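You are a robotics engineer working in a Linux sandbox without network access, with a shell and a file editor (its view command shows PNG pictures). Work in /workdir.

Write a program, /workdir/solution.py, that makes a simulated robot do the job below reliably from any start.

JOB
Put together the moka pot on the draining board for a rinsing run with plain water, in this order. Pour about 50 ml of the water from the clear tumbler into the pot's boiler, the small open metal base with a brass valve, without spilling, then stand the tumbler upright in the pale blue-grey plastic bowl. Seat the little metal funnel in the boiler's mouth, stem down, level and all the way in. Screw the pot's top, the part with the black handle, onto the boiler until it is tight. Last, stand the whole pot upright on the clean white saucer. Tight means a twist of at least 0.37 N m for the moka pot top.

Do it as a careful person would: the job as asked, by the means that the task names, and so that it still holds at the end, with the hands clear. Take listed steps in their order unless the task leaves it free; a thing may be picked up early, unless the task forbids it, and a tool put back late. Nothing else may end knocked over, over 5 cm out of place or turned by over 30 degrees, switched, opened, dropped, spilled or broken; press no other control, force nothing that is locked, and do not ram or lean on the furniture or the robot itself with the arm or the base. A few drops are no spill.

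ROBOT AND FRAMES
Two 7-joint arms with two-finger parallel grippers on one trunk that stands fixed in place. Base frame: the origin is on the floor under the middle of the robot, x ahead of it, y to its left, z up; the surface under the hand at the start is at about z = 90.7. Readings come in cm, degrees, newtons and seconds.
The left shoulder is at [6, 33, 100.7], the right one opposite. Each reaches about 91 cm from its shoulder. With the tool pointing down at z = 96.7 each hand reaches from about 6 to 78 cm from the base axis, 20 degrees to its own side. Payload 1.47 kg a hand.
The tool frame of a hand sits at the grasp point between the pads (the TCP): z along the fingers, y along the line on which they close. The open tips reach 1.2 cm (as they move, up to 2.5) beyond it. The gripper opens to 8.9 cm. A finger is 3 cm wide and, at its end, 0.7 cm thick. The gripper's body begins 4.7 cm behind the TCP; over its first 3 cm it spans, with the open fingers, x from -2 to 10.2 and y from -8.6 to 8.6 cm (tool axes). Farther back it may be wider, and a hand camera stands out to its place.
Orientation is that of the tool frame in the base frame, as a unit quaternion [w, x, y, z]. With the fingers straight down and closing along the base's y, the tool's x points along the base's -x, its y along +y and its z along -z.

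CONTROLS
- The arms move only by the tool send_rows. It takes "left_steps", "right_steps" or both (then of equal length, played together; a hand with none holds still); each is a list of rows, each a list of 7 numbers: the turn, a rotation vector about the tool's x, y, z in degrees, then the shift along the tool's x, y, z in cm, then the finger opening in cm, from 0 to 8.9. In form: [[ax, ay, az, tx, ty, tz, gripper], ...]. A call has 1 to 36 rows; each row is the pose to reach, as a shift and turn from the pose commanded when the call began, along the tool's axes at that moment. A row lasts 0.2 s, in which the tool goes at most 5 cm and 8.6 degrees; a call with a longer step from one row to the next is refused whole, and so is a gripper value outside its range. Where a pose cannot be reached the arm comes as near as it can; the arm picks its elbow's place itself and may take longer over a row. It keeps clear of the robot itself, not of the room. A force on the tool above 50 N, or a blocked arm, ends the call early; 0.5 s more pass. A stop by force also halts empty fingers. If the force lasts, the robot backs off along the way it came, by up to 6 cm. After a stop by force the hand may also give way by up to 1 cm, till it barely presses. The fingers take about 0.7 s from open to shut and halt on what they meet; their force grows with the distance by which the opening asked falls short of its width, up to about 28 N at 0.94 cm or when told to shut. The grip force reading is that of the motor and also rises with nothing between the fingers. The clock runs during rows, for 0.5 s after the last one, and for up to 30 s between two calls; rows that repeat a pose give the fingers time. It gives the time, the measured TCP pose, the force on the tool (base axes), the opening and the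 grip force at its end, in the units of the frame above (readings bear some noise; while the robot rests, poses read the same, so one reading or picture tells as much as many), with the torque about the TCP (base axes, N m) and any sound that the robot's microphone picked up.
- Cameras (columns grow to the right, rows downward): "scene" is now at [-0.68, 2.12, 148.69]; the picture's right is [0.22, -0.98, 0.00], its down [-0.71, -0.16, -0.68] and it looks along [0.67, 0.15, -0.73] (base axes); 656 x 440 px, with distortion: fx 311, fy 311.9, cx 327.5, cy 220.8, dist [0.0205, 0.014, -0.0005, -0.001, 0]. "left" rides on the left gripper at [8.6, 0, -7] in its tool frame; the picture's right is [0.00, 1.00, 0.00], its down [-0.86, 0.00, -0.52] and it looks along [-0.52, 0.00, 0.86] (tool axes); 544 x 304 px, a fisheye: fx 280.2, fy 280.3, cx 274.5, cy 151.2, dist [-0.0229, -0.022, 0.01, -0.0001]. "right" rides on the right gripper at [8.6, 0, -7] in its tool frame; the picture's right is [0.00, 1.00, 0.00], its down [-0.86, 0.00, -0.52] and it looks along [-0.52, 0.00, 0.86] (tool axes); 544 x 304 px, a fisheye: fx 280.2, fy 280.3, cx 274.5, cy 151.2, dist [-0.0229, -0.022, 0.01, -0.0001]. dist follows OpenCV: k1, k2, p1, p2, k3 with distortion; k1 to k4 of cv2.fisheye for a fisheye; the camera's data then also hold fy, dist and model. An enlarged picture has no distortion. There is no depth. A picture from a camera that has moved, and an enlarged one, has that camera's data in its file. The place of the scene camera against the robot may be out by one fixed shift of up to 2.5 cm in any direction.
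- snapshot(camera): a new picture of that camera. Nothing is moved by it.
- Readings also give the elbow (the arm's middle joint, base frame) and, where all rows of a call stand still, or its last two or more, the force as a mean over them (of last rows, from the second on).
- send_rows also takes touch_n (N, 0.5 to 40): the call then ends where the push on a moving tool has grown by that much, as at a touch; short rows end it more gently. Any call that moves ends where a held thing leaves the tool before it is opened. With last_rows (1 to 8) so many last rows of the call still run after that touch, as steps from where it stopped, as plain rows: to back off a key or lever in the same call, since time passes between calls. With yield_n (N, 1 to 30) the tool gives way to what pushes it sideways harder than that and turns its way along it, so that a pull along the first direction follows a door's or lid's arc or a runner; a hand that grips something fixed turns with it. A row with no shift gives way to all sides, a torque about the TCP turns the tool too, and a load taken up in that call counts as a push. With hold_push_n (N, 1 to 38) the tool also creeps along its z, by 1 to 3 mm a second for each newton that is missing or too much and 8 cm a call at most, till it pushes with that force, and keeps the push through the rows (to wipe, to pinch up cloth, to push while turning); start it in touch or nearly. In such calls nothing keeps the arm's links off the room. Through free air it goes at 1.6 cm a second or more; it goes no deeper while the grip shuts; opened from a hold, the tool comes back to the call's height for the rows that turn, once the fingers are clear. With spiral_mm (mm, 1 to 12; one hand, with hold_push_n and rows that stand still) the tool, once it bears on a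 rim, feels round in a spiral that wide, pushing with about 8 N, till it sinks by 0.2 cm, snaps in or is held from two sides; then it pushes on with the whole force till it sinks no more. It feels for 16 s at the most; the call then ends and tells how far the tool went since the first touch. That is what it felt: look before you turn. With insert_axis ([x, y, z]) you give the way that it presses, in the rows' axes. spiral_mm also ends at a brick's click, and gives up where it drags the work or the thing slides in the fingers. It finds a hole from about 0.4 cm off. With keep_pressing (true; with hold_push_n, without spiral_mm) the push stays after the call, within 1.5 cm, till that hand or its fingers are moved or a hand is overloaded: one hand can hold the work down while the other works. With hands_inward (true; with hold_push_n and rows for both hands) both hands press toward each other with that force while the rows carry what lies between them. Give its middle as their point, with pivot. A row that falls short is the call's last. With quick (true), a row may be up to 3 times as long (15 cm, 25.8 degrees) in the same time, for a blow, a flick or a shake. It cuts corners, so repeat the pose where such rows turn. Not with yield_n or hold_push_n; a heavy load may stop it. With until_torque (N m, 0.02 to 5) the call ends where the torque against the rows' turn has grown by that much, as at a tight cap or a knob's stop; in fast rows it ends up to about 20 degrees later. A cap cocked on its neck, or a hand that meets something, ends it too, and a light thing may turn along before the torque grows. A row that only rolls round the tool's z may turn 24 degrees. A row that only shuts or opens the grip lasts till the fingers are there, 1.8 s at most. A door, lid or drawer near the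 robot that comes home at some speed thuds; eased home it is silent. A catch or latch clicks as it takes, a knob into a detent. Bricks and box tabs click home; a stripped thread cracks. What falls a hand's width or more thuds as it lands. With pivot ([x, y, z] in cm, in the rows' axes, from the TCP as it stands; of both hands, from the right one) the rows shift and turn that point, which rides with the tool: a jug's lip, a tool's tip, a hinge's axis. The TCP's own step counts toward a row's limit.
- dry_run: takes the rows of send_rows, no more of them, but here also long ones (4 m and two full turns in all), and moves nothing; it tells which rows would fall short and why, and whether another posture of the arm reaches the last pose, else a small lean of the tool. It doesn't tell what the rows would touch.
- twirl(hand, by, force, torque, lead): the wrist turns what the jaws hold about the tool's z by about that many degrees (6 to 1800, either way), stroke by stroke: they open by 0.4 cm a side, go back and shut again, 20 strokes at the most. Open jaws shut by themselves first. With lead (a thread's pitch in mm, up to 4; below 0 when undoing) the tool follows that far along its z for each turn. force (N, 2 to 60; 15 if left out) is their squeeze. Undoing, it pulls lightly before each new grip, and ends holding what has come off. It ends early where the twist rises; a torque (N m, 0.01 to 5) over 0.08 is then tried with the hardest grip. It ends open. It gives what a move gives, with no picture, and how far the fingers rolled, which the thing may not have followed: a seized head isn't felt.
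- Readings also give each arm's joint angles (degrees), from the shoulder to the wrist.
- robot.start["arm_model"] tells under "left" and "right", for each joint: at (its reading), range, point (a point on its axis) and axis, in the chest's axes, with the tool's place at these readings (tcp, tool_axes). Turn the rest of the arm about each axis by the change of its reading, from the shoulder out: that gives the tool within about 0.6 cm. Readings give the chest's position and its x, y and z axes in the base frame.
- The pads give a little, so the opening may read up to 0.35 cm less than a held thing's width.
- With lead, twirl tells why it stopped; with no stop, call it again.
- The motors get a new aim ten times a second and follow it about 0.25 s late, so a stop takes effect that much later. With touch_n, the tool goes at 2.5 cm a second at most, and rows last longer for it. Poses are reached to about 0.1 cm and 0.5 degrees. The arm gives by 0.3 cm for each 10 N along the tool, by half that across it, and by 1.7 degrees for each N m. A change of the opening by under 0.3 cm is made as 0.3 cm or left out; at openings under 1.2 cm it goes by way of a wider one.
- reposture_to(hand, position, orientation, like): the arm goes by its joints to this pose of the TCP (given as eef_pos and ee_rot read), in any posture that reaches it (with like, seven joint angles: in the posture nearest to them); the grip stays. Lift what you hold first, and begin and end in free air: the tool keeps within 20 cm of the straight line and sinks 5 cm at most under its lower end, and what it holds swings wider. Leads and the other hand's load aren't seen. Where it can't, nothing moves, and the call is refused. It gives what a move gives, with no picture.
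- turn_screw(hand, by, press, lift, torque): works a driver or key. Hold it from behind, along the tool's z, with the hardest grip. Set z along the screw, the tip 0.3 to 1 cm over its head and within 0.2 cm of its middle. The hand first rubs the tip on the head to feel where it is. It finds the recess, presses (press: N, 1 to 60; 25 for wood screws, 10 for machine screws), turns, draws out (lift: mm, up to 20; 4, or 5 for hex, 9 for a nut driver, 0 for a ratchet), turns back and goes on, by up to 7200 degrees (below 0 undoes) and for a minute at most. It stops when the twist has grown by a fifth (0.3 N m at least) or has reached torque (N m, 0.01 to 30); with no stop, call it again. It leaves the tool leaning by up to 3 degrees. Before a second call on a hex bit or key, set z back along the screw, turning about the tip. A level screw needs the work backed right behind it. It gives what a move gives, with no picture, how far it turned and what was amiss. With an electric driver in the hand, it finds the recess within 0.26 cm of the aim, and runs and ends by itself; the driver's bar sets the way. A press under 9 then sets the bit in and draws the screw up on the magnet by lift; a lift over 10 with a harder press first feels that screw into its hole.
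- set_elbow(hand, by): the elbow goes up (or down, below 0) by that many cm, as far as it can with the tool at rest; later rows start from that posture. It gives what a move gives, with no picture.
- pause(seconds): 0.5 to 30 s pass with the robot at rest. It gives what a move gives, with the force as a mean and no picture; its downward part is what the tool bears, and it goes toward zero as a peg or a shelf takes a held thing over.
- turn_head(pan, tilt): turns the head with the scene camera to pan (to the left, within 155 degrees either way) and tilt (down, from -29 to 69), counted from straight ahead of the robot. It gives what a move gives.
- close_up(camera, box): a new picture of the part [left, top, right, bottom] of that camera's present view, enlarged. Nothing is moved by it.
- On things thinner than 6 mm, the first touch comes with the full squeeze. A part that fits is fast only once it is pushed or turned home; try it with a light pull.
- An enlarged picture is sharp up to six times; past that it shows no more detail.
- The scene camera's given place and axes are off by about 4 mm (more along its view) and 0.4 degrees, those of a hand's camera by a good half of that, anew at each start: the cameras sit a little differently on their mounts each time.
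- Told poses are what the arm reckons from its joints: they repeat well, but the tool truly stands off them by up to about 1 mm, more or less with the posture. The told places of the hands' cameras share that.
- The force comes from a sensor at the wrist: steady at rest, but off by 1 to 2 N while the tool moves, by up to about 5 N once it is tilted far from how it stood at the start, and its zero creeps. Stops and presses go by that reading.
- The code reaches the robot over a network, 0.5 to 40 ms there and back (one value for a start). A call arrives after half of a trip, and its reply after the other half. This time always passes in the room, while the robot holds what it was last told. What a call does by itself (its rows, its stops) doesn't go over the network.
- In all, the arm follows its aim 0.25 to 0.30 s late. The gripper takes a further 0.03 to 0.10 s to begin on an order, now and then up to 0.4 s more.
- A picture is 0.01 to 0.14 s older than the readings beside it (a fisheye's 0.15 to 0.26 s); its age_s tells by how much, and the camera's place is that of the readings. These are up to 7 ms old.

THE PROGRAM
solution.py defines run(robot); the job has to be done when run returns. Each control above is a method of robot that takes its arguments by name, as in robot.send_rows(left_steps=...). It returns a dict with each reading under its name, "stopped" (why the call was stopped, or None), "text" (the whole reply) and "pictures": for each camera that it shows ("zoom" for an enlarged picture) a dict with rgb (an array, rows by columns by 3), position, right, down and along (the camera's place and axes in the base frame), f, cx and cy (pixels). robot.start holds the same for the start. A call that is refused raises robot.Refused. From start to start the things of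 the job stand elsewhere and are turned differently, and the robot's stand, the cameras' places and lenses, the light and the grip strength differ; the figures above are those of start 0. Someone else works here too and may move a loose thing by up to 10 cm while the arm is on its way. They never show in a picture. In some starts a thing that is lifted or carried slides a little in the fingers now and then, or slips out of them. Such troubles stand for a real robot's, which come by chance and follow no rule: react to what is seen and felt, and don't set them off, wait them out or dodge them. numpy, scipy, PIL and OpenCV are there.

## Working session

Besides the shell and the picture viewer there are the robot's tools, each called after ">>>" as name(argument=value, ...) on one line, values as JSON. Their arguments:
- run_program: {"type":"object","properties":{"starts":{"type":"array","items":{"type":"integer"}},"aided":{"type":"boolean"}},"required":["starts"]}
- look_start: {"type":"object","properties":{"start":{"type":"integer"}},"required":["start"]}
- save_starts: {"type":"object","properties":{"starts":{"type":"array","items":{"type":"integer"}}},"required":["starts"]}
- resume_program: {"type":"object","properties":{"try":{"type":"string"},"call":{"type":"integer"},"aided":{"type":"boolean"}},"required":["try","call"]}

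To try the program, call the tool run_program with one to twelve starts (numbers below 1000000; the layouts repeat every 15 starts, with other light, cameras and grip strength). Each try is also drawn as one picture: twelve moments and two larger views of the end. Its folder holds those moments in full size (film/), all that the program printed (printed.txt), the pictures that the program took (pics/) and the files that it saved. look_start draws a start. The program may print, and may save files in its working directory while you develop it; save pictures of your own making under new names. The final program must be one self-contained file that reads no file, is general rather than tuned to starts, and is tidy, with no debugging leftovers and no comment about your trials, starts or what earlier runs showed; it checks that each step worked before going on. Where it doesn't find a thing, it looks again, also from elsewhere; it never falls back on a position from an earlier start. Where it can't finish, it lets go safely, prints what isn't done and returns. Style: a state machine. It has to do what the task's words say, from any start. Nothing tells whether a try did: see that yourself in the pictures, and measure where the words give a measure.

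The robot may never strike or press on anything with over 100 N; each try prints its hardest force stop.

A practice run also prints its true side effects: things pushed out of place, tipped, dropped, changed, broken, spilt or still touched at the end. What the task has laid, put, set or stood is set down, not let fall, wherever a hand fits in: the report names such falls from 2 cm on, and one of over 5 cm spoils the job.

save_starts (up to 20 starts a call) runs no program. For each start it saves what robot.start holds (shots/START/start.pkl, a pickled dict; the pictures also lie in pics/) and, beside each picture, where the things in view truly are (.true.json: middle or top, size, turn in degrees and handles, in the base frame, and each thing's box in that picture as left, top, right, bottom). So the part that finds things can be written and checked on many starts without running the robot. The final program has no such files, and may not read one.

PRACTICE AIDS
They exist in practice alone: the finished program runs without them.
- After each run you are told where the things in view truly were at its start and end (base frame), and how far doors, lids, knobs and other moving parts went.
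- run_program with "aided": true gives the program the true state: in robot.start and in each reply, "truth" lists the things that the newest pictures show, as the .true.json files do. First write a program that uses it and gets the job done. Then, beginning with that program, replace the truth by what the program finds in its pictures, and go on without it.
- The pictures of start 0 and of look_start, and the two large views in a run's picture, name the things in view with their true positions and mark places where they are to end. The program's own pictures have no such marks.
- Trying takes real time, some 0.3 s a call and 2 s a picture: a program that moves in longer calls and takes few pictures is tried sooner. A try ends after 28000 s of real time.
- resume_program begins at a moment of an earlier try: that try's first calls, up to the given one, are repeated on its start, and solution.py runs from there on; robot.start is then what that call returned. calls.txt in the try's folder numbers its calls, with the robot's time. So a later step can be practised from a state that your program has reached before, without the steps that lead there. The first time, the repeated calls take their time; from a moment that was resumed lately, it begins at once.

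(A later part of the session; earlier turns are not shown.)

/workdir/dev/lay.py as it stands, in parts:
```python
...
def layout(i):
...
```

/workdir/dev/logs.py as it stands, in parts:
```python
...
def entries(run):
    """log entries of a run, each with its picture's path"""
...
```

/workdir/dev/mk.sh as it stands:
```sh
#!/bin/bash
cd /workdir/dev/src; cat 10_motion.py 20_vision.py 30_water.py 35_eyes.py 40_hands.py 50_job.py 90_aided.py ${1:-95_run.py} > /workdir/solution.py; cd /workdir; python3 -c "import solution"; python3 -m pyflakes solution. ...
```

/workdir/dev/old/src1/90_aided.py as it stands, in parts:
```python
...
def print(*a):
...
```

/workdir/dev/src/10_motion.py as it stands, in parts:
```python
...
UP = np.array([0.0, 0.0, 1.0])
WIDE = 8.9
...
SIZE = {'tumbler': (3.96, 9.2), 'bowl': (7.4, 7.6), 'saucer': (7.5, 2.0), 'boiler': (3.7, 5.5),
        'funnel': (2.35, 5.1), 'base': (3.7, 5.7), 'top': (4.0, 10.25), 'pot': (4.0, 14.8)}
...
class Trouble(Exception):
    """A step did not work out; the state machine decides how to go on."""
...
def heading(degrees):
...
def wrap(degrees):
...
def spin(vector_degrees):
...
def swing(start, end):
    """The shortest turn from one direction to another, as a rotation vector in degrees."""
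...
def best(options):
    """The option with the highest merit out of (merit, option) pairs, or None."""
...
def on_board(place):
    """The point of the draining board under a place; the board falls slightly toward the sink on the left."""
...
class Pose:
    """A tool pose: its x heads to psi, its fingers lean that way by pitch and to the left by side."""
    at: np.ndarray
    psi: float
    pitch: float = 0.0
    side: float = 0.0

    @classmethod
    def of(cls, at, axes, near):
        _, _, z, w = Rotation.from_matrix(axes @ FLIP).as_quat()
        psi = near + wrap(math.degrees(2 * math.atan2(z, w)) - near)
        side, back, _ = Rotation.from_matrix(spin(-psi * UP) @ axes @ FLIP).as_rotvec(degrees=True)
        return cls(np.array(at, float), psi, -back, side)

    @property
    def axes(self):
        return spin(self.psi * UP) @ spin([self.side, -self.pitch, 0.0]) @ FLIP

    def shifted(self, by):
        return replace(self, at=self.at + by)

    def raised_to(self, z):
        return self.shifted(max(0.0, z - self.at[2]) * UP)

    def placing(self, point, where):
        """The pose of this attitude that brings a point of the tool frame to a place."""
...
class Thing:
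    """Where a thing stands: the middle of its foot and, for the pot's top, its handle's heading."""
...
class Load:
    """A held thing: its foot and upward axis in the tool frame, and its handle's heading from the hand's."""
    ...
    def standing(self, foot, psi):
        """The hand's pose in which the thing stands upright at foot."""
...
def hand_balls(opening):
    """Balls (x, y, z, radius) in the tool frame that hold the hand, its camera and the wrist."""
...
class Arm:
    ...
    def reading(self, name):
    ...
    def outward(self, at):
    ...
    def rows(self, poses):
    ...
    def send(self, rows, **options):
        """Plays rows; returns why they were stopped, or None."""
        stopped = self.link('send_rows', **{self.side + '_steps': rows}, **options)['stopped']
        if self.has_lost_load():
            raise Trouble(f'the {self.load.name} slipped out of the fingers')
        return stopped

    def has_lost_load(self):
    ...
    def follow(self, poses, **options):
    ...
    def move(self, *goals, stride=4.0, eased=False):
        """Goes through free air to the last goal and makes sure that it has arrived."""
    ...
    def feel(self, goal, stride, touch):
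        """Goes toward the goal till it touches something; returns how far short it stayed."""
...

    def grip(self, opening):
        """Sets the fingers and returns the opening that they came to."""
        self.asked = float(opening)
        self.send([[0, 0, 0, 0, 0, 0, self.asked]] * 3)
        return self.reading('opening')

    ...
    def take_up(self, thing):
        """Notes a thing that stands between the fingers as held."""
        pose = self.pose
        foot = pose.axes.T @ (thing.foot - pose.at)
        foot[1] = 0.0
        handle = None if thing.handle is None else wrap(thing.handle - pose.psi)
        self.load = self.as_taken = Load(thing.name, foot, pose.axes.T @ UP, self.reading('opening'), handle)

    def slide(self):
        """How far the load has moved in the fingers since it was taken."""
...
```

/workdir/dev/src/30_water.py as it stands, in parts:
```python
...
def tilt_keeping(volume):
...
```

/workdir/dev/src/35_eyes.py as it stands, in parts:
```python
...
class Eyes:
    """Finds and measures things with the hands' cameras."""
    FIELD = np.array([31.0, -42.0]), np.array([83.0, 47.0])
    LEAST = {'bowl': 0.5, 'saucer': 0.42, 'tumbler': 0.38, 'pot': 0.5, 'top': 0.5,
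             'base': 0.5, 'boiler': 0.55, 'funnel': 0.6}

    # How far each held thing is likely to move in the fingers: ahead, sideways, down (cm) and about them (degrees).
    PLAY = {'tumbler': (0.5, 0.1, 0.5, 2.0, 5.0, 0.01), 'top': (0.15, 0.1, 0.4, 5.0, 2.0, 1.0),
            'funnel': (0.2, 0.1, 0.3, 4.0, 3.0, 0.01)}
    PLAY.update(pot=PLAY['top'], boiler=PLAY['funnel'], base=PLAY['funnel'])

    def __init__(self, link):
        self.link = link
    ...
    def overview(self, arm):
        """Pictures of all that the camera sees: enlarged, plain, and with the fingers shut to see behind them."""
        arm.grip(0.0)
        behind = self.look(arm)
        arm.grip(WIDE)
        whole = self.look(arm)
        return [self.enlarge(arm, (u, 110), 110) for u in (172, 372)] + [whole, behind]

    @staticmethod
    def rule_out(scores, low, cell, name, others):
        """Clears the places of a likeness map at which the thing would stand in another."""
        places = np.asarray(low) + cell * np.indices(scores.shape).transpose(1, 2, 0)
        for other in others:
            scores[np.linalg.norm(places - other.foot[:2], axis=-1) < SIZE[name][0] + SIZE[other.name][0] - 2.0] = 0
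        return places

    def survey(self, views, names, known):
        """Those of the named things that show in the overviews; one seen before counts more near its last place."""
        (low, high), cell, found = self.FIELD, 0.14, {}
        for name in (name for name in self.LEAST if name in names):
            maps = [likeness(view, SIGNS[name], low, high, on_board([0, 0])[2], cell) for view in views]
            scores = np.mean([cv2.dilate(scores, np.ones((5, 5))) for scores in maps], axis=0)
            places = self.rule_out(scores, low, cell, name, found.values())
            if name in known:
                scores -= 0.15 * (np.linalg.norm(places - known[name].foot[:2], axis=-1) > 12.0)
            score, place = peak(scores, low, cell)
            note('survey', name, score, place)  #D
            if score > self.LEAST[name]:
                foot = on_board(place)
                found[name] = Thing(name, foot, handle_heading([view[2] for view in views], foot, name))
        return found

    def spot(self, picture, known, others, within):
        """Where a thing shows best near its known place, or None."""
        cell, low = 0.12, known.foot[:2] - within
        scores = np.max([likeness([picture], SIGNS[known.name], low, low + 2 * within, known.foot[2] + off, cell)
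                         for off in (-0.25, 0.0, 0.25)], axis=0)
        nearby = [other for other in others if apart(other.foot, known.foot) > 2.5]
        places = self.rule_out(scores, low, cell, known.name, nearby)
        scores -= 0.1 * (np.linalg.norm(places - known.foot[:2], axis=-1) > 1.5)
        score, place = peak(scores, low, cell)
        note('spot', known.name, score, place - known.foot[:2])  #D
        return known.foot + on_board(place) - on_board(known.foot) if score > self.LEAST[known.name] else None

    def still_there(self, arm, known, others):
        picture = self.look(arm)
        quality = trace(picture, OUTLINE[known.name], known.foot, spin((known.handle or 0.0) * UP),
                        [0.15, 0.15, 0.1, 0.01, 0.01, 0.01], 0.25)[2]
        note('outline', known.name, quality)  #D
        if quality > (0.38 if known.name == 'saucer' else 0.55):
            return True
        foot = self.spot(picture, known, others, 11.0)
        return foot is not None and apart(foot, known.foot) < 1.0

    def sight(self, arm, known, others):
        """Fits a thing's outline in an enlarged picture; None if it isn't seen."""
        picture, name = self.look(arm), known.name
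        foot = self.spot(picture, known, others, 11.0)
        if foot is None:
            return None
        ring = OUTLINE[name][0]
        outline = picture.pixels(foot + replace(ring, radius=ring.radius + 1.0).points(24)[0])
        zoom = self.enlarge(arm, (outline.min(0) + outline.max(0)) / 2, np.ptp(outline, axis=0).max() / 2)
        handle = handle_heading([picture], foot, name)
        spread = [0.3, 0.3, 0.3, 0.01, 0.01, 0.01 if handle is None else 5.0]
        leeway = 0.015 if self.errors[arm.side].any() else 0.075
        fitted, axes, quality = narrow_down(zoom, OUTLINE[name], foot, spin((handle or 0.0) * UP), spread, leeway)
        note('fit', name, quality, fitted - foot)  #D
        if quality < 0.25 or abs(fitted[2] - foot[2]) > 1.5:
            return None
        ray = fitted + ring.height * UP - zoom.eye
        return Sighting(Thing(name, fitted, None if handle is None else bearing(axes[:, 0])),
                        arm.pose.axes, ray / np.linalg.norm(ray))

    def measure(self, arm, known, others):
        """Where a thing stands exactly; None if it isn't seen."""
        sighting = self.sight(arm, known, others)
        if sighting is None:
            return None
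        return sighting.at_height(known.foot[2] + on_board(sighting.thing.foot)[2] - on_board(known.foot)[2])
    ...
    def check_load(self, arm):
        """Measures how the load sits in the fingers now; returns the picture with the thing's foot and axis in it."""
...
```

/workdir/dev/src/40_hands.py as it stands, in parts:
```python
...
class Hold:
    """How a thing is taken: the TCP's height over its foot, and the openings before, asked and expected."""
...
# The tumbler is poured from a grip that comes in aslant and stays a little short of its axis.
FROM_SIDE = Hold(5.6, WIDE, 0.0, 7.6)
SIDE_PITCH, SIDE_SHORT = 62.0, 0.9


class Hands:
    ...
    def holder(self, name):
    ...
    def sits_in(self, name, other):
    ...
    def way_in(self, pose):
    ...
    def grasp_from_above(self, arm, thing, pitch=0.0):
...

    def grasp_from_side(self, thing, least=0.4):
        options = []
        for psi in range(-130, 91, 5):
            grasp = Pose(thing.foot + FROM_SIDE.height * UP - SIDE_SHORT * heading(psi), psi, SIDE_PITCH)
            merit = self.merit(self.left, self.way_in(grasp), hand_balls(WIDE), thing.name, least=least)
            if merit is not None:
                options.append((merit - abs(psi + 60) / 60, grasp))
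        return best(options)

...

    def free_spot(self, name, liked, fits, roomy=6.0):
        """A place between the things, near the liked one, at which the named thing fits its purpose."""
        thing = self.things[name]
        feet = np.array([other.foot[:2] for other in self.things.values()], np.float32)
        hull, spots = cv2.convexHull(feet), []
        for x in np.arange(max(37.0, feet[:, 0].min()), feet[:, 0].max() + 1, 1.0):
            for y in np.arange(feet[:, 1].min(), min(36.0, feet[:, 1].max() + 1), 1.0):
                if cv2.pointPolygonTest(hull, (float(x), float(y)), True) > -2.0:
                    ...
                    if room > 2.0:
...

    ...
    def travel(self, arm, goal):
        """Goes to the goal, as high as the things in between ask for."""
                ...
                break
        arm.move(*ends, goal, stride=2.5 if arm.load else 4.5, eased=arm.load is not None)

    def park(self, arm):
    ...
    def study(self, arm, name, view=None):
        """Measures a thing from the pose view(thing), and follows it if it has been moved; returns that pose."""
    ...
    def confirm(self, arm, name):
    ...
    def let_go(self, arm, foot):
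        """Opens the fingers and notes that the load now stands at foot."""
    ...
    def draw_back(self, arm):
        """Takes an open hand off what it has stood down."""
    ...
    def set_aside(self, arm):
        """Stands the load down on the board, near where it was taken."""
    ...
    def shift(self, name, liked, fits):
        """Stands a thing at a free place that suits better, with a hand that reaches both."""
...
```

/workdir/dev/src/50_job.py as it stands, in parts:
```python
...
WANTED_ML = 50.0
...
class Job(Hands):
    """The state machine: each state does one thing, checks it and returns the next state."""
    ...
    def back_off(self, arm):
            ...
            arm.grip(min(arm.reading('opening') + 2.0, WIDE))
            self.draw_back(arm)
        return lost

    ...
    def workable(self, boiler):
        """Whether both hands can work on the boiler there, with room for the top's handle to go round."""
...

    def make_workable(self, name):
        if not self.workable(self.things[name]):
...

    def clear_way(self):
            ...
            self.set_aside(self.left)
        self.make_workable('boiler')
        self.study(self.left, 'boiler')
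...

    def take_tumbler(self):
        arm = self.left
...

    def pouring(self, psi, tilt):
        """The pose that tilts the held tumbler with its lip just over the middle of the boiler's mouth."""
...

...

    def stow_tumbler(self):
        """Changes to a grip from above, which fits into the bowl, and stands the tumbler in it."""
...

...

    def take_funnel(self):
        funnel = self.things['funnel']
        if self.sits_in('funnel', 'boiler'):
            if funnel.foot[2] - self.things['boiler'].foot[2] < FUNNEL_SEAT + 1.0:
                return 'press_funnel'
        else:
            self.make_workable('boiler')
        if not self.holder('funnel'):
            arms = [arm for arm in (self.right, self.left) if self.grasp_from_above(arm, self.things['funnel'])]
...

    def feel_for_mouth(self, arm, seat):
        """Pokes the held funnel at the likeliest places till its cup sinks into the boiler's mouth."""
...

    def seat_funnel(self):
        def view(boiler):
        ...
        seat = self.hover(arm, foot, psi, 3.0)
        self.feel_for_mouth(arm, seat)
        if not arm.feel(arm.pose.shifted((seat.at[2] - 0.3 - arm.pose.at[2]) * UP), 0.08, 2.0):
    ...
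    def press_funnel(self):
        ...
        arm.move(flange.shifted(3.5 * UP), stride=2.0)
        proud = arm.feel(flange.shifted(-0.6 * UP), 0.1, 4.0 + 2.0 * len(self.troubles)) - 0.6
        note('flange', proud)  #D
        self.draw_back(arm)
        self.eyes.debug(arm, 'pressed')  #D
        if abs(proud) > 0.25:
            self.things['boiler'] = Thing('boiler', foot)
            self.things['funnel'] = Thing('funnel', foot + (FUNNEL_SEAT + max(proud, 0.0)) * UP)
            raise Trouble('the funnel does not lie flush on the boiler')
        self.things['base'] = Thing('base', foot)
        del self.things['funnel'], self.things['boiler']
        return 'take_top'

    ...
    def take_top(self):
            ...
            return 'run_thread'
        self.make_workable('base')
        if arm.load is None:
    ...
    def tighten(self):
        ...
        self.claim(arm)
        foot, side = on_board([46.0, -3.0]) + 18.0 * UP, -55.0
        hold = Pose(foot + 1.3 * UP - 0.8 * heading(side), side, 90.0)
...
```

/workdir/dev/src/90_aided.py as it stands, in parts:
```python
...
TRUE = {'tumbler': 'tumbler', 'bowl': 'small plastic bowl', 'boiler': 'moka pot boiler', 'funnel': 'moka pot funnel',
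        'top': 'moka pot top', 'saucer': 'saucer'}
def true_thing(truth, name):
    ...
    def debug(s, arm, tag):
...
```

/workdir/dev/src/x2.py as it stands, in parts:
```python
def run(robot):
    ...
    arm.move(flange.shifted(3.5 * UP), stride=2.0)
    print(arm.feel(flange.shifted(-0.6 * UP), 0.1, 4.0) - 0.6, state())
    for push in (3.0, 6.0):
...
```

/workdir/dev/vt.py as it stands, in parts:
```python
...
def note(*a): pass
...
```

```bash
cd /workdir/dev; cat > ed.py <<'E'
def sub(f,a,b,n=1):
    s=open('/workdir/dev/src/'+f).read(); assert s.count(a)==n,(f,a,s.count(a)); open('/workdir/dev/src/'+f,'w').write(s.replace(a,b))
def between(f,a,b,new):
    s=open('/workdir/dev/src/'+f).read(); assert s.count(a)==1,(f,a,s.count(a)); i=s.index(a); j=s.index(b,i); open('/workdir/dev/src/'+f,'w').write(s[:i]+new+s[j:])
E
python3 - <<'E'
exec(open('ed.py').read())
M,V,Y,H,J='10_motion.py','20_vision.py','35_eyes.py','40_hands.py','50_job.py'
sub(M,"""        stopped = self.link('send_rows', **{self.side + '_steps': rows}, **options)['stopped']
        if self.has_lost_load():
            raise Trouble(f'the {self.load.name} slipped out of the fingers')
        return stopped
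""","""        reply = self.link('send_rows', **{self.side + '_steps': rows}, **options)
        if self.has_lost_load():
            raise Trouble(f'the {self.load.name} slipped out of the fingers')
        if 'hand out of reach' in reply['text']:
            raise Trouble(f'the {self.side} arm fell short')
        return reply['stopped']

    def can_follow(self, poses):
        return 'fall short' not in self.link('dry_run', **{self.side + '_steps': self.rows(poses)})['text']

    def raise_elbow(self):
        \"\"\"Keeps the elbow high, where the forearm is clear of the counter and the wrist has its full range.\"\"\"
        if self.reading('elbow')[2] < 123.0:
            self.link('set_elbow', hand=self.side, by=30.0)
""")
sub(M,"""    def grip(self, opening):""","""    def wiggle(self, push, radius):
        \"\"\"Rubs round in a widening spiral while it pushes lightly, so that a close fit can slip home.\"\"\"
        pose = self.pose
        self.follow([pose.shifted(radius * k / 36 * heading(40.0 * k)) for k in range(1, 37)], hold_push_n=push)

    def grip(self, opening):""")
sub(Y,"""    LEAST = {'bowl': 0.5, 'saucer': 0.42, 'tumbler': 0.38, 'pot': 0.5, 'top': 0.5,
             'base': 0.5, 'boiler': 0.55, 'funnel': 0.6}""","""    LEAST = {'bowl': 0.5, 'saucer': 0.42, 'tumbler': 0.38, 'pot': 0.66, 'top': 0.66,
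             'base': 0.55, 'boiler': 0.62, 'funnel': 0.66}""")
sub(Y,"""            scores = np.mean([cv2.dilate(scores, np.ones((5, 5))) for scores in maps], axis=0)
""","""            leeway = cv2.getStructuringElement(cv2.MORPH_ELLIPSE, (9, 9))
            scores = cv2.blur(np.mean([cv2.dilate(scores, leeway) for scores in maps], axis=0), (3, 3))
""")
sub(H,"""FROM_SIDE = Hold(5.6, WIDE, 0.0, 7.6)
SIDE_PITCH, SIDE_SHORT = 62.0, 0.9
""","""FROM_SIDE = Hold(3.5, WIDE, 0.0, 7.45)
SIDE_PITCH, SIDE_SHORT = 66.0, 1.05

# The headings of the left hand in that grip, counted from straight out from its shoulder, at which its wrist stays bent.
SIDE_TURNS = np.arange(-120, -14, 5)
""")
between(H,"    def grasp_from_side(self","    def free_spot","""    @staticmethod
    def side_pose(foot, psi):
        return Pose(foot + FROM_SIDE.height * UP - SIDE_SHORT * heading(psi), psi, SIDE_PITCH)

    def grasp_from_side(self, thing, least=0.4):
        options = []
        for turn in SIDE_TURNS:
            grasp = self.side_pose(thing.foot, self.left.outward(thing.foot) + turn)
            merit = self.merit(self.left, self.way_in(grasp), hand_balls(WIDE), thing.name, least=least)
            if merit is not None:
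                options.append((merit - abs(turn + 50) / 60, grasp))
        return best(options)

    def placement(self, arm, foot, *ignored):
        \"\"\"The best pose in which the arm stands its load upright at foot, or None.\"\"\"
        options, balls = [], arm.balls(WIDE)
        aslant = arm.load.standing(foot, 0.0).pitch > 40
        for turn in arm.sign * SIDE_TURNS if aslant else range(-150, 151, 15):
            pose = arm.load.standing(foot, arm.outward(foot) + turn)
            merit = self.merit(arm, self.way_in(pose), balls, *ignored)
            if merit is not None:
                options.append((merit - abs(pose.psi - arm.pose.psi) / 100, pose))
        return best(options)

""")
sub(H,"""        arm.move(*ends, goal, stride=2.5 if arm.load else 4.5, eased=arm.load is not None)
""","""        arm.raise_elbow()
        arm.move(*ends, goal, stride=2.5 if arm.load else 4.5, eased=arm.load is not None)
        arm.raise_elbow()
""")
sub(M,"""        pose = self.pose
        foot = pose.axes.T @ (thing.foot - pose.at)
        foot[1] = 0.0
        handle = None if thing.handle is None else wrap(thing.handle - pose.psi)
        self.load = self.as_taken = Load(thing.name, foot, pose.axes.T @ UP, self.reading('opening'), handle)
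""","""        self.load = self.as_taken = Load.of(thing, self.pose, self.reading('opening'))
""")
sub(M,"""    @property
    def middle(self):""","""    @classmethod
    def of(cls, thing, pose, width):
        \"\"\"The load that a thing becomes when the fingers shut on it in this pose.\"\"\"
        foot = pose.axes.T @ (thing.foot - pose.at) * [1, 0, 1]
        handle = None if thing.handle is None else wrap(thing.handle - pose.psi)
        return cls(thing.name, foot, pose.axes.T @ UP, width, handle)

    @property
    def middle(self):""")
between(J,"    def make_workable(self","    def take_tumbler","""    def pourable(self, boiler):
        \"\"\"Whether the boiler is workable there, with room beside it for the tumbler to be tipped.\"\"\"
        load = Load.of(Thing('tumbler', boiler.foot), self.side_pose(boiler.foot, 0.0), FROM_SIDE.width)
        return self.workable(boiler) and self.pouring_heading(load, boiler, 44.0, 80.0, 0.8) is not None

    def make_room(self, name, fits):
        if not fits(self.things[name]):
            self.shift(name, (43.0, 5.0), fits)

    def clear_way(self):
        if self.left.load:
            self.set_aside(self.left)
        self.make_room('boiler', self.pourable)
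        self.study(self.left, 'boiler')
        if not self.pourable(self.things['boiler']):
            raise Trouble('there is no room to work on the boiler')
        return 'take_tumbler'

""")
sub(J,"self.make_workable('boiler')","self.make_room('boiler', self.workable)")
sub(J,"self.make_workable('base')","self.make_room('base', self.workable)")
between(J,"    def pouring(self, psi, tilt):","    def stow_tumbler","""    @staticmethod
    def pouring(load, boiler, psi, tilt):
        \"\"\"The pose that tilts the held tumbler with its lip just over the middle of the boiler's mouth.\"\"\"
        radius, height = SIZE['tumbler']
        over = 0.6 + 2.5 / math.tan(math.radians(max(tilt, 15) + 3))
        where = boiler.foot + (SIZE['boiler'][1] + over) * UP + 0.2 * heading(psi)
        upright = load.standing(where, psi).axes
        lip = load.foot + height * load.axis + radius * heading(psi) @ upright
        return Pose.of(where, spin(tilt * heading(psi + 90)) @ upright, psi).placing(lip, where)

    def pouring_heading(self, load, boiler, first, last, least=0.4):
        options, balls = [], hand_balls(load.width) + load.balls()
        for turn in SIDE_TURNS[1::2]:
            psi = self.left.outward(boiler.foot) + turn
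            poses = [self.pouring(load, boiler, psi, tilt) for tilt in np.linspace(first, last, 4)]
            poses.append(self.pouring(load, boiler, psi, 0).raised_to(poses[0].at[2] + 6.0))
            merit = self.merit(self.left, poses, balls, 'boiler', 'tumbler', least=least)
            if merit is not None:
                options.append((merit - abs(turn + 45) / 60, psi))
        return best(options)

    def pour(self):
        \"\"\"Tips the tumbler once, as far as should leave the right amount, while the right hand watches the boiler.\"\"\"
        def tilted(tilt):
            return self.pouring(arm.load, boiler, psi, tilt)

        arm, boiler = self.left, self.things['boiler']
        water = self.eyes.water(arm)
        self.full = self.full or water
        if self.full - water > WANTED_ML - 5.0:
            return 'stow_tumbler'
        if self.pours == 5:
            raise Trouble('the water does not run')
        if arm.slide() > 0.6:
            raise Trouble('the tumbler has slid in the fingers')
        first = tilt_keeping(water) - 9.0
        last = min(tilt_keeping(self.full - WANTED_ML) + self.lag, 88.0)
        psi = self.pouring_heading(arm.load, boiler, first, last)
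        if psi is None:
            raise Trouble('there is no room to pour')
        self.travel(self.right, Pose(boiler.foot + 27.0 * heading(-100) + 25.0 * UP, -100.0, -12.0))
        ready = tilted(first).shifted(2.0 * UP)
        upright = tilted(0).raised_to(ready.at[2] + 4.0)
        self.travel(arm, upright)
        arm.move(ready, stride=1.5, eased=True)
        self.eyes.check_load(arm)
        arm.move(tilted(first), stride=1.0)
        self.eyes.debug(arm, 'ready')  #D
        poses = [tilted(tilt) for tilt in (*np.linspace(first, last, 21)[1:], *[last] * 10, *np.linspace(last, first, 7)[1:])]
        if not arm.can_follow(poses):
            raise Trouble('the left arm cannot tip the tumbler far enough')
        self.confirm(self.right, 'boiler')
        self.pours += 1
        stopped = arm.follow(poses)
        self.eyes.debug(arm, 'poured')  #D
        arm.move(ready, upright, stride=1.5, eased=True)
        water = self.eyes.water(arm)
        if not stopped:
            reached = np.linalg.norm(swing(UP, poses[20].axes @ arm.load.axis))
            self.lag = float(np.clip(reached - tilt_keeping(water), 0.0, self.lag + 3.0))
        note('POUR', psi, 'full %.1f first %.1f last %.1f poured %.1f lag %.1f' % (self.full, first, last, self.full - water, self.lag), stopped)  #D
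        return 'pour'

""")
between(J,"    def take_funnel(self):","        if not self.holder('funnel'):","""    def take_funnel(self):
        if self.sits_in('funnel', 'boiler'):
            return 'press_funnel'
        self.make_room('boiler', self.workable)
""")
between(J,"    def feel_for_mouth(","    def seat_funnel","")
between(J,"        self.feel_for_mouth(arm, seat)","        self.draw_back(arm)","""        arm.move(seat.shifted(2.4 * UP))
        arm.feel(seat.shifted(0.6 * UP), 0.06, 1.2)
        for radius in (0.2, 0.3, 0.45):
            note('  poke', arm.pose.at - seat.at, arm.reading('opening'))  #D
            if arm.pose.at[2] - seat.at[2] > 1.1:
                arm.wiggle(1.2, radius)
        note('funnel down', arm.pose.at - seat.at)  #D
        if arm.pose.at[2] - seat.at[2] > 1.3:
            raise Trouble("the funnel does not go into the boiler's mouth")
        self.let_go(arm, foot)
""")
between(J,"        note('flange', proud)  #D","        self.things['base'] = Thing('base', foot)\n        del","""        note('flange', proud)  #D
        if proud > 0.2:
            arm.wiggle(3.0, 0.25)
            proud = arm.pose.at[2] - flange.at[2]
            note('flange', proud)  #D
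        self.draw_back(arm)
        self.eyes.debug(arm, 'pressed')  #D
        if abs(proud) > 0.25:
            raise Trouble('the funnel does not lie flush on the boiler')
""")
sub(J,"0.1, 4.0 + 2.0 * len(self.troubles)) - 0.6","0.1, 4.0) - 0.6")
sub(J,"18.0 * UP, -55.0","18.0 * UP, -72.0")
E
bash mk.sh; cat > /tmp/p1.py <<'E'
exec(open('/workdir/dev/vt.py').read())
import pickle
from lay import layout
for i in range(15):
    class R: start=pickle.load(open('/workdir/shots/%d/start.pkl'%i,'rb'))
    job=Job(R); L=layout(i)
    for r in glob.glob('/workdir/runs/02[46]_*'):
        if int(r.split('start')[1])%15==i:
            T=sum([e['truth'] or [] for e in entries(r)[:8]],[])
            for n in TRUE:
                t=true_thing(T,n)
                if t: L[n]=t.foot
    for n in TRUE:
        if n in L: job.things[n]=Thing(n,on_board(L[n]),-90. if n=='top' else None)
    b=job.things['boiler']; t0=time.time()
    load=Load.of(Thing('tumbler', b.foot), job.side_pose(b.foot, 0.0), 7.4)
    psi=job.pouring_heading(load,b,44,80,.8); s=''
    if not job.pourable(b):
        for arm in job.arms:
            if job.grasp_from_above(arm,b):
                f=job.free_spot('boiler',(43,5),lambda m: job.pourable(m) and job.grasp_from_above(arm,m)); s='shift %s %s -> %s'%(arm.side,b.foot[:2],f)
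                if f is not None: job.things['boiler']=Thing('boiler',f); break
    g=job.grasp_from_side(job.things['tumbler'])
    print(i,len(job.things),job.workable(b),psi and round(psi),s,'grasp',g and round(g.psi),'%.1fs'%(time.time()-t0))
E
python3 /tmp/p1.py; grep -h "^survey b[ao][si]\|^survey funnel" ../runs/02[456]*/notes.txt | awk '{print $2,$3}' | sort | awk '{if(c[$1]++<5)printf "%s %s; ",$1,$2}'
```

```text
0 6 True -77  grasp -53 0.0s
1 6 True -71  grasp -53 0.0s
2 6 False -63 shift left [54.  17.6] -> [42.3   4.7  90.53] grasp -48 0.1s
3 6 True -112  grasp -58 0.0s
4 6 True -83  grasp -58 0.0s
5 6 True -77  grasp -42 0.0s
6 6 True -74  grasp -72 0.0s
7 6 True -80  grasp -65 0.0s
8 6 True -110  grasp None 0.0s
9 6 False -65 shift left [60.9 13.2] -> [53.4  -1.3  90.58] grasp -57 0.1s
10 6 True -85  grasp -71 0.0s
11 6 True -71  grasp -43 0.0s
base 0.31; base 0.38; base 0.62; base 0.63; base 0.64; boiler 0.65; boiler 0.68; boiler 0.69; boiler 0.71; boiler 0.73; funnel 0.79; funnel 0.86; funnel 0.86; funnel 0.87; funnel 0.88; Traceback (most recent call last):
  File "/tmp/p1.py", line 18, in <module>
    if not job.pourable(b):
           ~~~~~~~~~~~~^^^
  File "<string>", line 1268, in pourable
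  File "<string>", line 1263, in workable
KeyError: 'bowl'
```

>>> run_program(starts=[68,69,70,72,73,74], aided=true)

```text
start 68: the program ran to its end; ended at 291 s after 246 calls; force stops 0; side effects: none; picture: runs/030_start68/film.png
truly, at the start (base frame, cm): tumbler middle [56.6, 11.4, 95.1], turned 128.0 degrees; moka pot boiler middle [41.1, 8.7, 93.3], turned 76.0 degrees; suds bowl top [61.1, 27.5, 90.8], turned -102.0 degrees; moka pot funnel middle [44.9, 21.5, 93.0], turned -57.0 degrees; moka boiler top [41.0, 8.7, 90.9], turned 76.0 degrees; saucer middle [42.2, -7.2, 91.6], turned 80.0 degrees; moka pot lid middle [56.0, -2.3, 98.3], turned to -0.0 degrees (shut 0.0, open 110.0); moka pot top middle [56.0, -3.6, 94.1], turned -90.0 degrees; small plastic bowl middle [61.1, 27.5, 94.2], turned -102.0 degrees; thirteenth curtain ring middle [23.2, 33.8, 83.7], slid to -0.0 (shut 0.0, open 55.2); twelfth curtain ring middle [23.2, 38.9, 83.7], slid to 0.0 (shut 0.0, open 50.9); eleventh curtain ring middle [23.2, 43.5, 83.7], slid to -0.0 (shut 0.0, open 47.1)
truly, at the end (base frame, cm): tumbler middle [56.6, 11.4, 95.1], turned 128.0 degrees; moka pot boiler middle [41.1, 8.7, 93.3], turned 76.0 degrees; suds bowl top [61.1, 27.5, 90.8], turned -102.0 degrees; moka pot funnel middle [44.9, 21.5, 93.0], turned -57.0 degrees; moka boiler top [41.0, 8.7, 90.9], turned 76.0 degrees; saucer middle [42.2, -7.2, 91.6], turned 80.0 degrees; tenth curtain ring middle [23.2, 51.7, 83.8], slid to -0.0 (shut 0.0, open 39.7); eleventh curtain ring middle [23.2, 43.5, 83.7], slid to -0.0 (shut 0.0, open 47.1); ninth curtain ring middle [23.2, 57.4, 83.8], slid to 0.0 (shut 0.0, open 34.8); mug middle [56.5, -66.5, 96.7],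 turned -55.0 degrees; twelfth curtain ring middle [23.2, 38.9, 83.7], slid to 0.0 (shut 0.0, open 50.9); worn scouring pad middle [57.2, -53.5, 92.6]; eighth curtain ring middle [23.2, 63.4, 83.9], slid to -0.0 (shut 0.0, open 29.5); thirteenth curtain ring middle [23.2, 33.8, 83.7], slid to -0.0 (shut 0.0, open 55.2); seventh curtain ring middle [23.2, 68.6, 83.9], slid to -0.0 (shut 0.0, open 25.2)
truly, parts that move: moka pot lid turns from 0 (shut) to 110 (open) degrees: -0 at the start, -0 to -0 on the way, -0 at the end; thirteenth curtain ring slides from 0 (shut) to 552 (open) mm: -0 at the start, -0 to -0 on the way, -0 at the end; twelfth curtain ring slides from 0 (shut) to 509 (open) mm: 0 at the start, 0 to 0 on the way, 0 at the end; eleventh curtain ring slides from 0 (shut) to 471 (open) mm: -0 at the start, -0 to -0 on the way, -0 at the end; tenth curtain ring slides from 0 (shut) to 397 (open) mm: -0 at the start, -0 to -0 on the way, -0 at the end; ninth curtain ring slides from 0 (shut) to 348 (open) mm: 0 at the start, 0 to 0 on the way, 0 at the end; eighth curtain ring slides from 0 (shut) to 295 (open) mm: -0 at the start, -0 to -0 on the way, -0 at the end; seventh curtain ring slides from 0 (shut) to 252 (open) mm: -0 at the start, -0 to -0 on the way, -0 at the end
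Stopped because the tumbler cannot be stood where the hands can work on it. Not done: pouring 50 ml of water into the boiler; standing the tumbler in the bowl; seating the funnel; screwing the top on; tightening the top; standing the pot on the saucer.

start 69: the program ran to its end; ended at 645 s after 505 calls; force stops 0; side effects: none; picture: runs/030_start69/film.png
truly, at the start (base frame, cm): tumbler middle [47.4, 27.7, 95.0], turned 103.0 degrees; moka pot boiler middle [60.9, 13.2, 93.2], turned 54.0 degrees; moka pot funnel middle [49.3, 9.6, 93.0], turned 178.0 degrees; moka boiler top [60.9, 13.2, 90.9], turned 54.0 degrees; saucer middle [68.0, -22.3, 91.7], turned -95.0 degrees; moka pot lid middle [66.0, 0.0, 98.2], turned to -0.0 degrees (shut 0.0, open 110.0); moka pot top middle [66.0, -1.2, 94.0], turned -90.0 degrees; thirteenth curtain ring middle [33.2, 33.8, 83.7], slid to -0.0 (shut 0.0, open 55.2); twelfth curtain ring middle [33.2, 38.9, 83.7], slid to 0.0 (shut 0.0, open 50.9); eleventh curtain ring middle [33.2, 43.5, 83.7], slid to -0.0 (shut 0.0, open 47.1)
truly, at the end (base frame, cm): tumbler middle [76.4, 27.7, 95.4], turned 16.0 degrees; moka pot boiler middle [68.1, -22.3, 94.1], turned 60.0 degrees; moka boiler top [68.0, -22.3, 91.7], turned 60.0 degrees; saucer middle [68.0, -22.3, 91.7], turned -95.0 degrees; tenth curtain ring middle [33.2, 51.7, 83.8], slid to -0.0 (shut 0.0, open 39.7); eleventh curtain ring middle [33.2, 43.5, 83.7], slid to -0.0 (shut 0.0, open 47.1); ninth curtain ring middle [33.2, 57.4, 83.8], slid to 0.0 (shut 0.0, open 34.8); twelfth curtain ring middle [33.2, 38.9, 83.7], slid to 0.0 (shut 0.0, open 50.9); eighth curtain ring middle [33.2, 63.4, 83.9], slid to -0.0 (shut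 0.0, open 29.5); seventh curtain ring middle [33.2, 68.6, 83.9], slid to -0.0 (shut 0.0, open 25.2)
truly, parts that move: moka pot lid turns from 0 (shut) to 110 (open) degrees: -0 at the start, -0 to -0 on the way, -0 at the end; thirteenth curtain ring slides from 0 (shut) to 552 (open) mm: -0 at the start, -0 to -0 on the way, -0 at the end; twelfth curtain ring slides from 0 (shut) to 509 (open) mm: 0 at the start, 0 to 0 on the way, 0 at the end; eleventh curtain ring slides from 0 (shut) to 471 (open) mm: -0 at the start, -0 to -0 on the way, -0 at the end; tenth curtain ring slides from 0 (shut) to 397 (open) mm: -0 at the start, -0 to -0 on the way, -0 at the end; ninth curtain ring slides from 0 (shut) to 348 (open) mm: 0 at the start, 0 to 0 on the way, 0 at the end; eighth curtain ring slides from 0 (shut) to 295 (open) mm: -0 at the start, -0 to -0 on the way, -0 at the end; seventh curtain ring slides from 0 (shut) to 252 (open) mm: -0 at the start, -0 to -0 on the way, -0 at the end

start 70: the program ran to its end; ended at 303 s after 239 calls; force stops 0; side effects: none; picture: runs/030_start70/film.png
truly, at the start (base frame, cm): tumbler middle [48.5, 17.0, 95.0], turned 75.0 degrees; moka pot boiler middle [38.5, 5.3, 93.3], turned 48.0 degrees; moka pot funnel middle [39.4, -14.8, 93.2], turned -138.0 degrees; moka boiler top [38.5, 5.3, 90.9], turned 48.0 degrees; saucer middle [48.8, -28.6, 91.7], turned 165.0 degrees; moka pot lid middle [50.7, -11.9, 98.3], turned to -0.0 degrees (shut 0.0, open 110.0); moka pot top middle [50.7, -13.2, 94.1], turned -90.0 degrees; thirteenth curtain ring middle [23.2, 28.8, 83.7], slid to -0.0 (shut 0.0, open 55.2)
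truly, at the end (base frame, cm): tumbler middle [48.5, 17.0, 95.0], turned 75.0 degrees; moka pot boiler middle [38.5, 5.3, 93.3], turned 48.0 degrees; moka pot funnel middle [39.3, -26.2, 92.3], turned -165.0 degrees; moka boiler top [38.5, 5.3, 90.9], turned 48.0 degrees; saucer middle [48.8, -28.6, 91.7], turned 165.0 degrees; ninth curtain ring middle [23.2, 52.4, 83.8], slid to 0.0 (shut 0.0, open 34.8); tenth curtain ring middle [23.2, 46.7, 83.8], slid to -0.0 (shut 0.0, open 39.7); eighth curtain ring middle [23.2, 58.4, 83.9], slid to -0.0 (shut 0.0, open 29.5); eleventh curtain ring middle [23.2, 38.5, 83.7], slid to -0.0 (shut 0.0, open 47.1); seventh curtain ring middle [23.2, 63.6, 83.9], slid to -0.0 (shut 0.0, open 25.2); worn scouring pad middle [57.2, -58.5, 92.6]; mug middle [56.5, -71.5, 96.7], turned -55.0 degrees; twelfth curtain ring middle [23.2, 33.9, 83.7], slid to 0.0 (shut 0.0, open 50.9); sixth curtain ring middle [23.2, 69.7, 83.9], slid to 0.0 (shut 0.0, open 19.9)
truly, parts that move: moka pot lid turns from 0 (shut) to 110 (open) degrees: -0 at the start, -0 to -0 on the way, -0 at the end; thirteenth curtain ring slides from 0 (shut) to 552 (open) mm: -0 at the start, -0 to -0 on the way, -0 at the end; ninth curtain ring slides from 0 (shut) to 348 (open) mm: 0 at the start, 0 to 0 on the way, 0 at the end; tenth curtain ring slides from 0 (shut) to 397 (open) mm: -0 at the start, -0 to -0 on the way, -0 at the end; eighth curtain ring slides from 0 (shut) to 295 (open) mm: -0 at the start, -0 to -0 on the way, -0 at the end; eleventh curtain ring slides from 0 (shut) to 471 (open) mm: -0 at the start, -0 to -0 on the way, -0 at the end; seventh curtain ring slides from 0 (shut) to 252 (open) mm: -0 at the start, -0 to -0 on the way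, -0 at the end; twelfth curtain ring slides from 0 (shut) to 509 (open) mm: 0 at the start, 0 to 0 on the way, 0 at the end
Stopped because the funnel is not where it was. Not done: finding the things; pouring 50 ml of water into the boiler; standing the tumbler in the bowl; seating the funnel; screwing the top on; tightening the top; standing the pot on the saucer.

start 72: the program ran to its end; ended at 472 s after 345 calls; force stops 0; side effects: none; picture: runs/030_start72/film.png
truly, at the start (base frame, cm): tumbler middle [42.2, 30.9, 95.0], turned -177.0 degrees; moka pot boiler middle [51.5, 8.3, 93.3], turned -118.0 degrees; moka pot funnel middle [49.4, -4.1, 93.1], turned -114.0 degrees; moka boiler top [51.6, 8.3, 90.9], turned -118.0 degrees; saucer middle [53.2, -25.6, 91.7], turned 41.0 degrees; moka pot lid middle [58.2, -6.9, 98.3], turned to -0.0 degrees (shut 0.0, open 110.0); moka pot top middle [58.2, -8.2, 94.1], turned -90.0 degrees; thirteenth curtain ring middle [28.2, 33.8, 83.7], slid to -0.0 (shut 0.0, open 55.2); twelfth curtain ring middle [28.2, 38.9, 83.7], slid to 0.0 (shut 0.0, open 50.9); eleventh curtain ring middle [28.2, 43.5, 83.7], slid to -0.0 (shut 0.0, open 47.1)
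truly, at the end (base frame, cm): tumbler middle [69.6, 30.6, 95.4], turned 125.0 degrees; moka pot boiler middle [53.2, -25.7, 94.1], turned 4.0 degrees; moka boiler top [53.2, -25.6, 91.8], turned 4.0 degrees; saucer middle [53.2, -25.6, 91.7], turned 41.0 degrees; tenth curtain ring middle [28.2, 51.7, 83.8], slid to -0.0 (shut 0.0, open 39.7); moka pot lid middle [53.2, -25.6, 103.6], turned to -0.0 degrees (shut 0.0, open 110.0); eleventh curtain ring middle [28.2, 43.5, 83.7], slid to -0.0 (shut 0.0, open 47.1); ninth curtain ring middle [28.2, 57.4, 83.8], slid to 0.0 (shut 0.0, open 34.8); twelfth curtain ring middle [28.2, 38.9, 83.7], slid to 0.0 (shut 0.0, open 50.9); eighth curtain ring middle [28.2, 63.4, 83.9], slid to -0.0 (shut 0.0, open 29.5); moka pot top middle [54.2, -26.1, 99.4], turned -28.0 degrees; thirteenth curtain ring middle [28.2, 33.8, 83.7], slid to -0.0 (shut 0.0, open 55.2); seventh curtain ring middle [28.2, 68.6, 83.9], slid to -0.0 (shut 0.0, open 25.2); mug middle [61.5, -66.5, 96.7], turned -55.0 degrees; worn scouring pad middle [62.2, -53.5, 92.6]
truly, parts that move: moka pot lid turns from 0 (shut) to 110 (open) degrees: -0 at the start, -0 to -0 on the way, -0 at the end; thirteenth curtain ring slides from 0 (shut) to 552 (open) mm: -0 at the start, -0 to -0 on the way, -0 at the end; twelfth curtain ring slides from 0 (shut) to 509 (open) mm: 0 at the start, 0 to 0 on the way, 0 at the end; eleventh curtain ring slides from 0 (shut) to 471 (open) mm: -0 at the start, -0 to -0 on the way, -0 at the end; tenth curtain ring slides from 0 (shut) to 397 (open) mm: -0 at the start, -0 to -0 on the way, -0 at the end; ninth curtain ring slides from 0 (shut) to 348 (open) mm: 0 at the start, 0 to 0 on the way, 0 at the end; eighth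 curtain ring slides from 0 (shut) to 295 (open) mm: -0 at the start, -0 to -0 on the way, -0 at the end; seventh curtain ring slides from 0 (shut) to 252 (open) mm: -0 at the start, -0 to -0 on the way, -0 at the end

start 73: the program ran to its end; ended at 455 s after 344 calls; force stops 0; side effects: none; picture: runs/030_start73/film.png
truly, at the start (base frame, cm): tumbler middle [46.6, 25.6, 95.0], turned -89.0 degrees; moka pot boiler middle [38.3, -4.6, 93.3], turned -10.0 degrees; moka pot funnel middle [56.7, -3.3, 93.1], turned -118.0 degrees; moka boiler top [38.3, -4.6, 91.0], turned -10.0 degrees; saucer middle [54.3, -30.9, 91.8], turned -6.0 degrees; moka pot lid middle [52.6, -11.9, 98.3], turned to -0.0 degrees (shut 0.0, open 110.0); moka pot top middle [52.6, -13.2, 94.1], turned -90.0 degrees
truly, at the end (base frame, cm): tumbler middle [62.1, 26.3, 95.4], turned -84.0 degrees; moka pot boiler middle [54.3, -31.0, 94.1], turned 107.0 degrees; moka boiler top [54.2, -31.0, 91.8], turned 107.0 degrees; saucer middle [54.3, -30.9, 91.8], turned -6.0 degrees; moka pot lid middle [54.2, -31.0, 103.6], turned to -0.0 degrees (shut 0.0, open 110.0); moka pot top middle [55.2, -31.7, 99.4], turned -34.0 degrees; ninth curtain ring middle [23.2, 52.4, 83.8], slid to 0.0 (shut 0.0, open 34.8); eighth curtain ring middle [23.2, 58.4, 83.9], slid to -0.0 (shut 0.0, open 29.5); seventh curtain ring middle [23.2, 63.6, 83.9], slid to -0.0 (shut 0.0, open 25.2); worn scouring pad middle [57.2, -58.5, 92.6]; mug middle [56.5, -71.5, 96.7], turned -55.0 degrees; twelfth curtain ring middle [23.2, 33.9, 83.7], slid to 0.0 (shut 0.0, open 50.9); sixth curtain ring middle [23.2, 69.7, 83.9], slid to 0.0 (shut 0.0, open 19.9); thirteenth curtain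 ring middle [23.2, 28.8, 83.7], slid to -0.0 (shut 0.0, open 55.2)
truly, parts that move: moka pot lid turns from 0 (shut) to 110 (open) degrees: -0 at the start, -0 to -0 on the way, -0 at the end; ninth curtain ring slides from 0 (shut) to 348 (open) mm: 0 at the start, 0 to 0 on the way, 0 at the end; tenth curtain ring slides from 0 (shut) to 397 (open) mm: -0 at the start, -0 to -0 on the way, -0 at the end; eighth curtain ring slides from 0 (shut) to 295 (open) mm: -0 at the start, -0 to -0 on the way, -0 at the end; eleventh curtain ring slides from 0 (shut) to 471 (open) mm: -0 at the start, -0 to -0 on the way, -0 at the end; seventh curtain ring slides from 0 (shut) to 252 (open) mm: -0 at the start, -0 to -0 on the way, -0 at the end; twelfth curtain ring slides from 0 (shut) to 509 (open) mm: 0 at the start, 0 to 0 on the way, 0 at the end; sixth curtain ring slides from 0 (shut) to 199 (open) mm: 0 at the start, 0 to 0 on the way, 0 at the end

start 74: the program ran to its end; ended at 480 s after 368 calls; force stops 0; side effects: none; picture: runs/030_start74/film.png
truly, at the start (base frame, cm): tumbler middle [45.7, 26.8, 95.0], turned -52.0 degrees; moka pot boiler middle [50.2, -14.3, 93.4], turned -88.0 degrees; moka pot funnel middle [53.0, 10.6, 93.0], turned -22.0 degrees; moka boiler top [50.3, -14.3, 91.0], turned -88.0 degrees; saucer middle [51.9, -29.6, 91.7], turned 126.0 degrees; moka pot lid middle [61.0, -6.6, 98.3], turned to -0.0 degrees (shut 0.0, open 110.0); moka pot top middle [61.0, -7.9, 94.0], turned -90.0 degrees
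truly, at the end (base frame, cm): tumbler middle [76.1, 27.0, 95.4], turned -84.0 degrees; moka pot boiler middle [52.0, -29.5, 94.1], turned 23.0 degrees; moka boiler top [51.9, -29.5, 91.8], turned 23.0 degrees; saucer middle [51.9, -29.6, 91.7], turned 126.0 degrees; moka pot lid middle [51.9, -29.4, 103.6], turned to -0.0 degrees (shut 0.0, open 110.0); moka pot top middle [53.0, -30.1, 99.4], turned -32.0 degrees; ninth curtain ring middle [28.2, 52.4, 83.8], slid to 0.0 (shut 0.0, open 34.8); tenth curtain ring middle [28.2, 46.7, 83.8], slid to -0.0 (shut 0.0, open 39.7); eighth curtain ring middle [28.2, 58.4, 83.9], slid to -0.0 (shut 0.0, open 29.5); eleventh curtain ring middle [28.2, 38.5, 83.7], slid to -0.0 (shut 0.0, open 47.1); seventh curtain ring middle [28.2, 63.6, 83.9], slid to -0.0 (shut 0.0, open 25.2); twelfth curtain ring middle [28.2, 33.9, 83.7], slid to 0.0 (shut 0.0, open 50.9); thirteenth curtain ring middle [28.2, 28.8, 83.7], slid to -0.0 (shut 0.0, open 55.2); worn scouring pad middle [62.2, -58.5, 92.6]
truly, parts that move: moka pot lid turns from 0 (shut) to 110 (open) degrees: -0 at the start, -0 to -0 on the way, -0 at the end; ninth curtain ring slides from 0 (shut) to 348 (open) mm: 0 at the start, 0 to 0 on the way, 0 at the end; tenth curtain ring slides from 0 (shut) to 397 (open) mm: -0 at the start, -0 to -0 on the way, -0 at the end; eighth curtain ring slides from 0 (shut) to 295 (open) mm: -0 at the start, -0 to -0 on the way, -0 at the end; eleventh curtain ring slides from 0 (shut) to 471 (open) mm: -0 at the start, -0 to -0 on the way, -0 at the end; seventh curtain ring slides from 0 (shut) to 252 (open) mm: -0 at the start, -0 to -0 on the way, -0 at the end; twelfth curtain ring slides from 0 (shut) to 509 (open)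 mm: 0 at the start, 0 to 0 on the way, 0 at the end; sixth curtain ring slides from 0 (shut) to 199 (open) mm: 0 at the start, 0 to 0 on the way, 0 at the end
```

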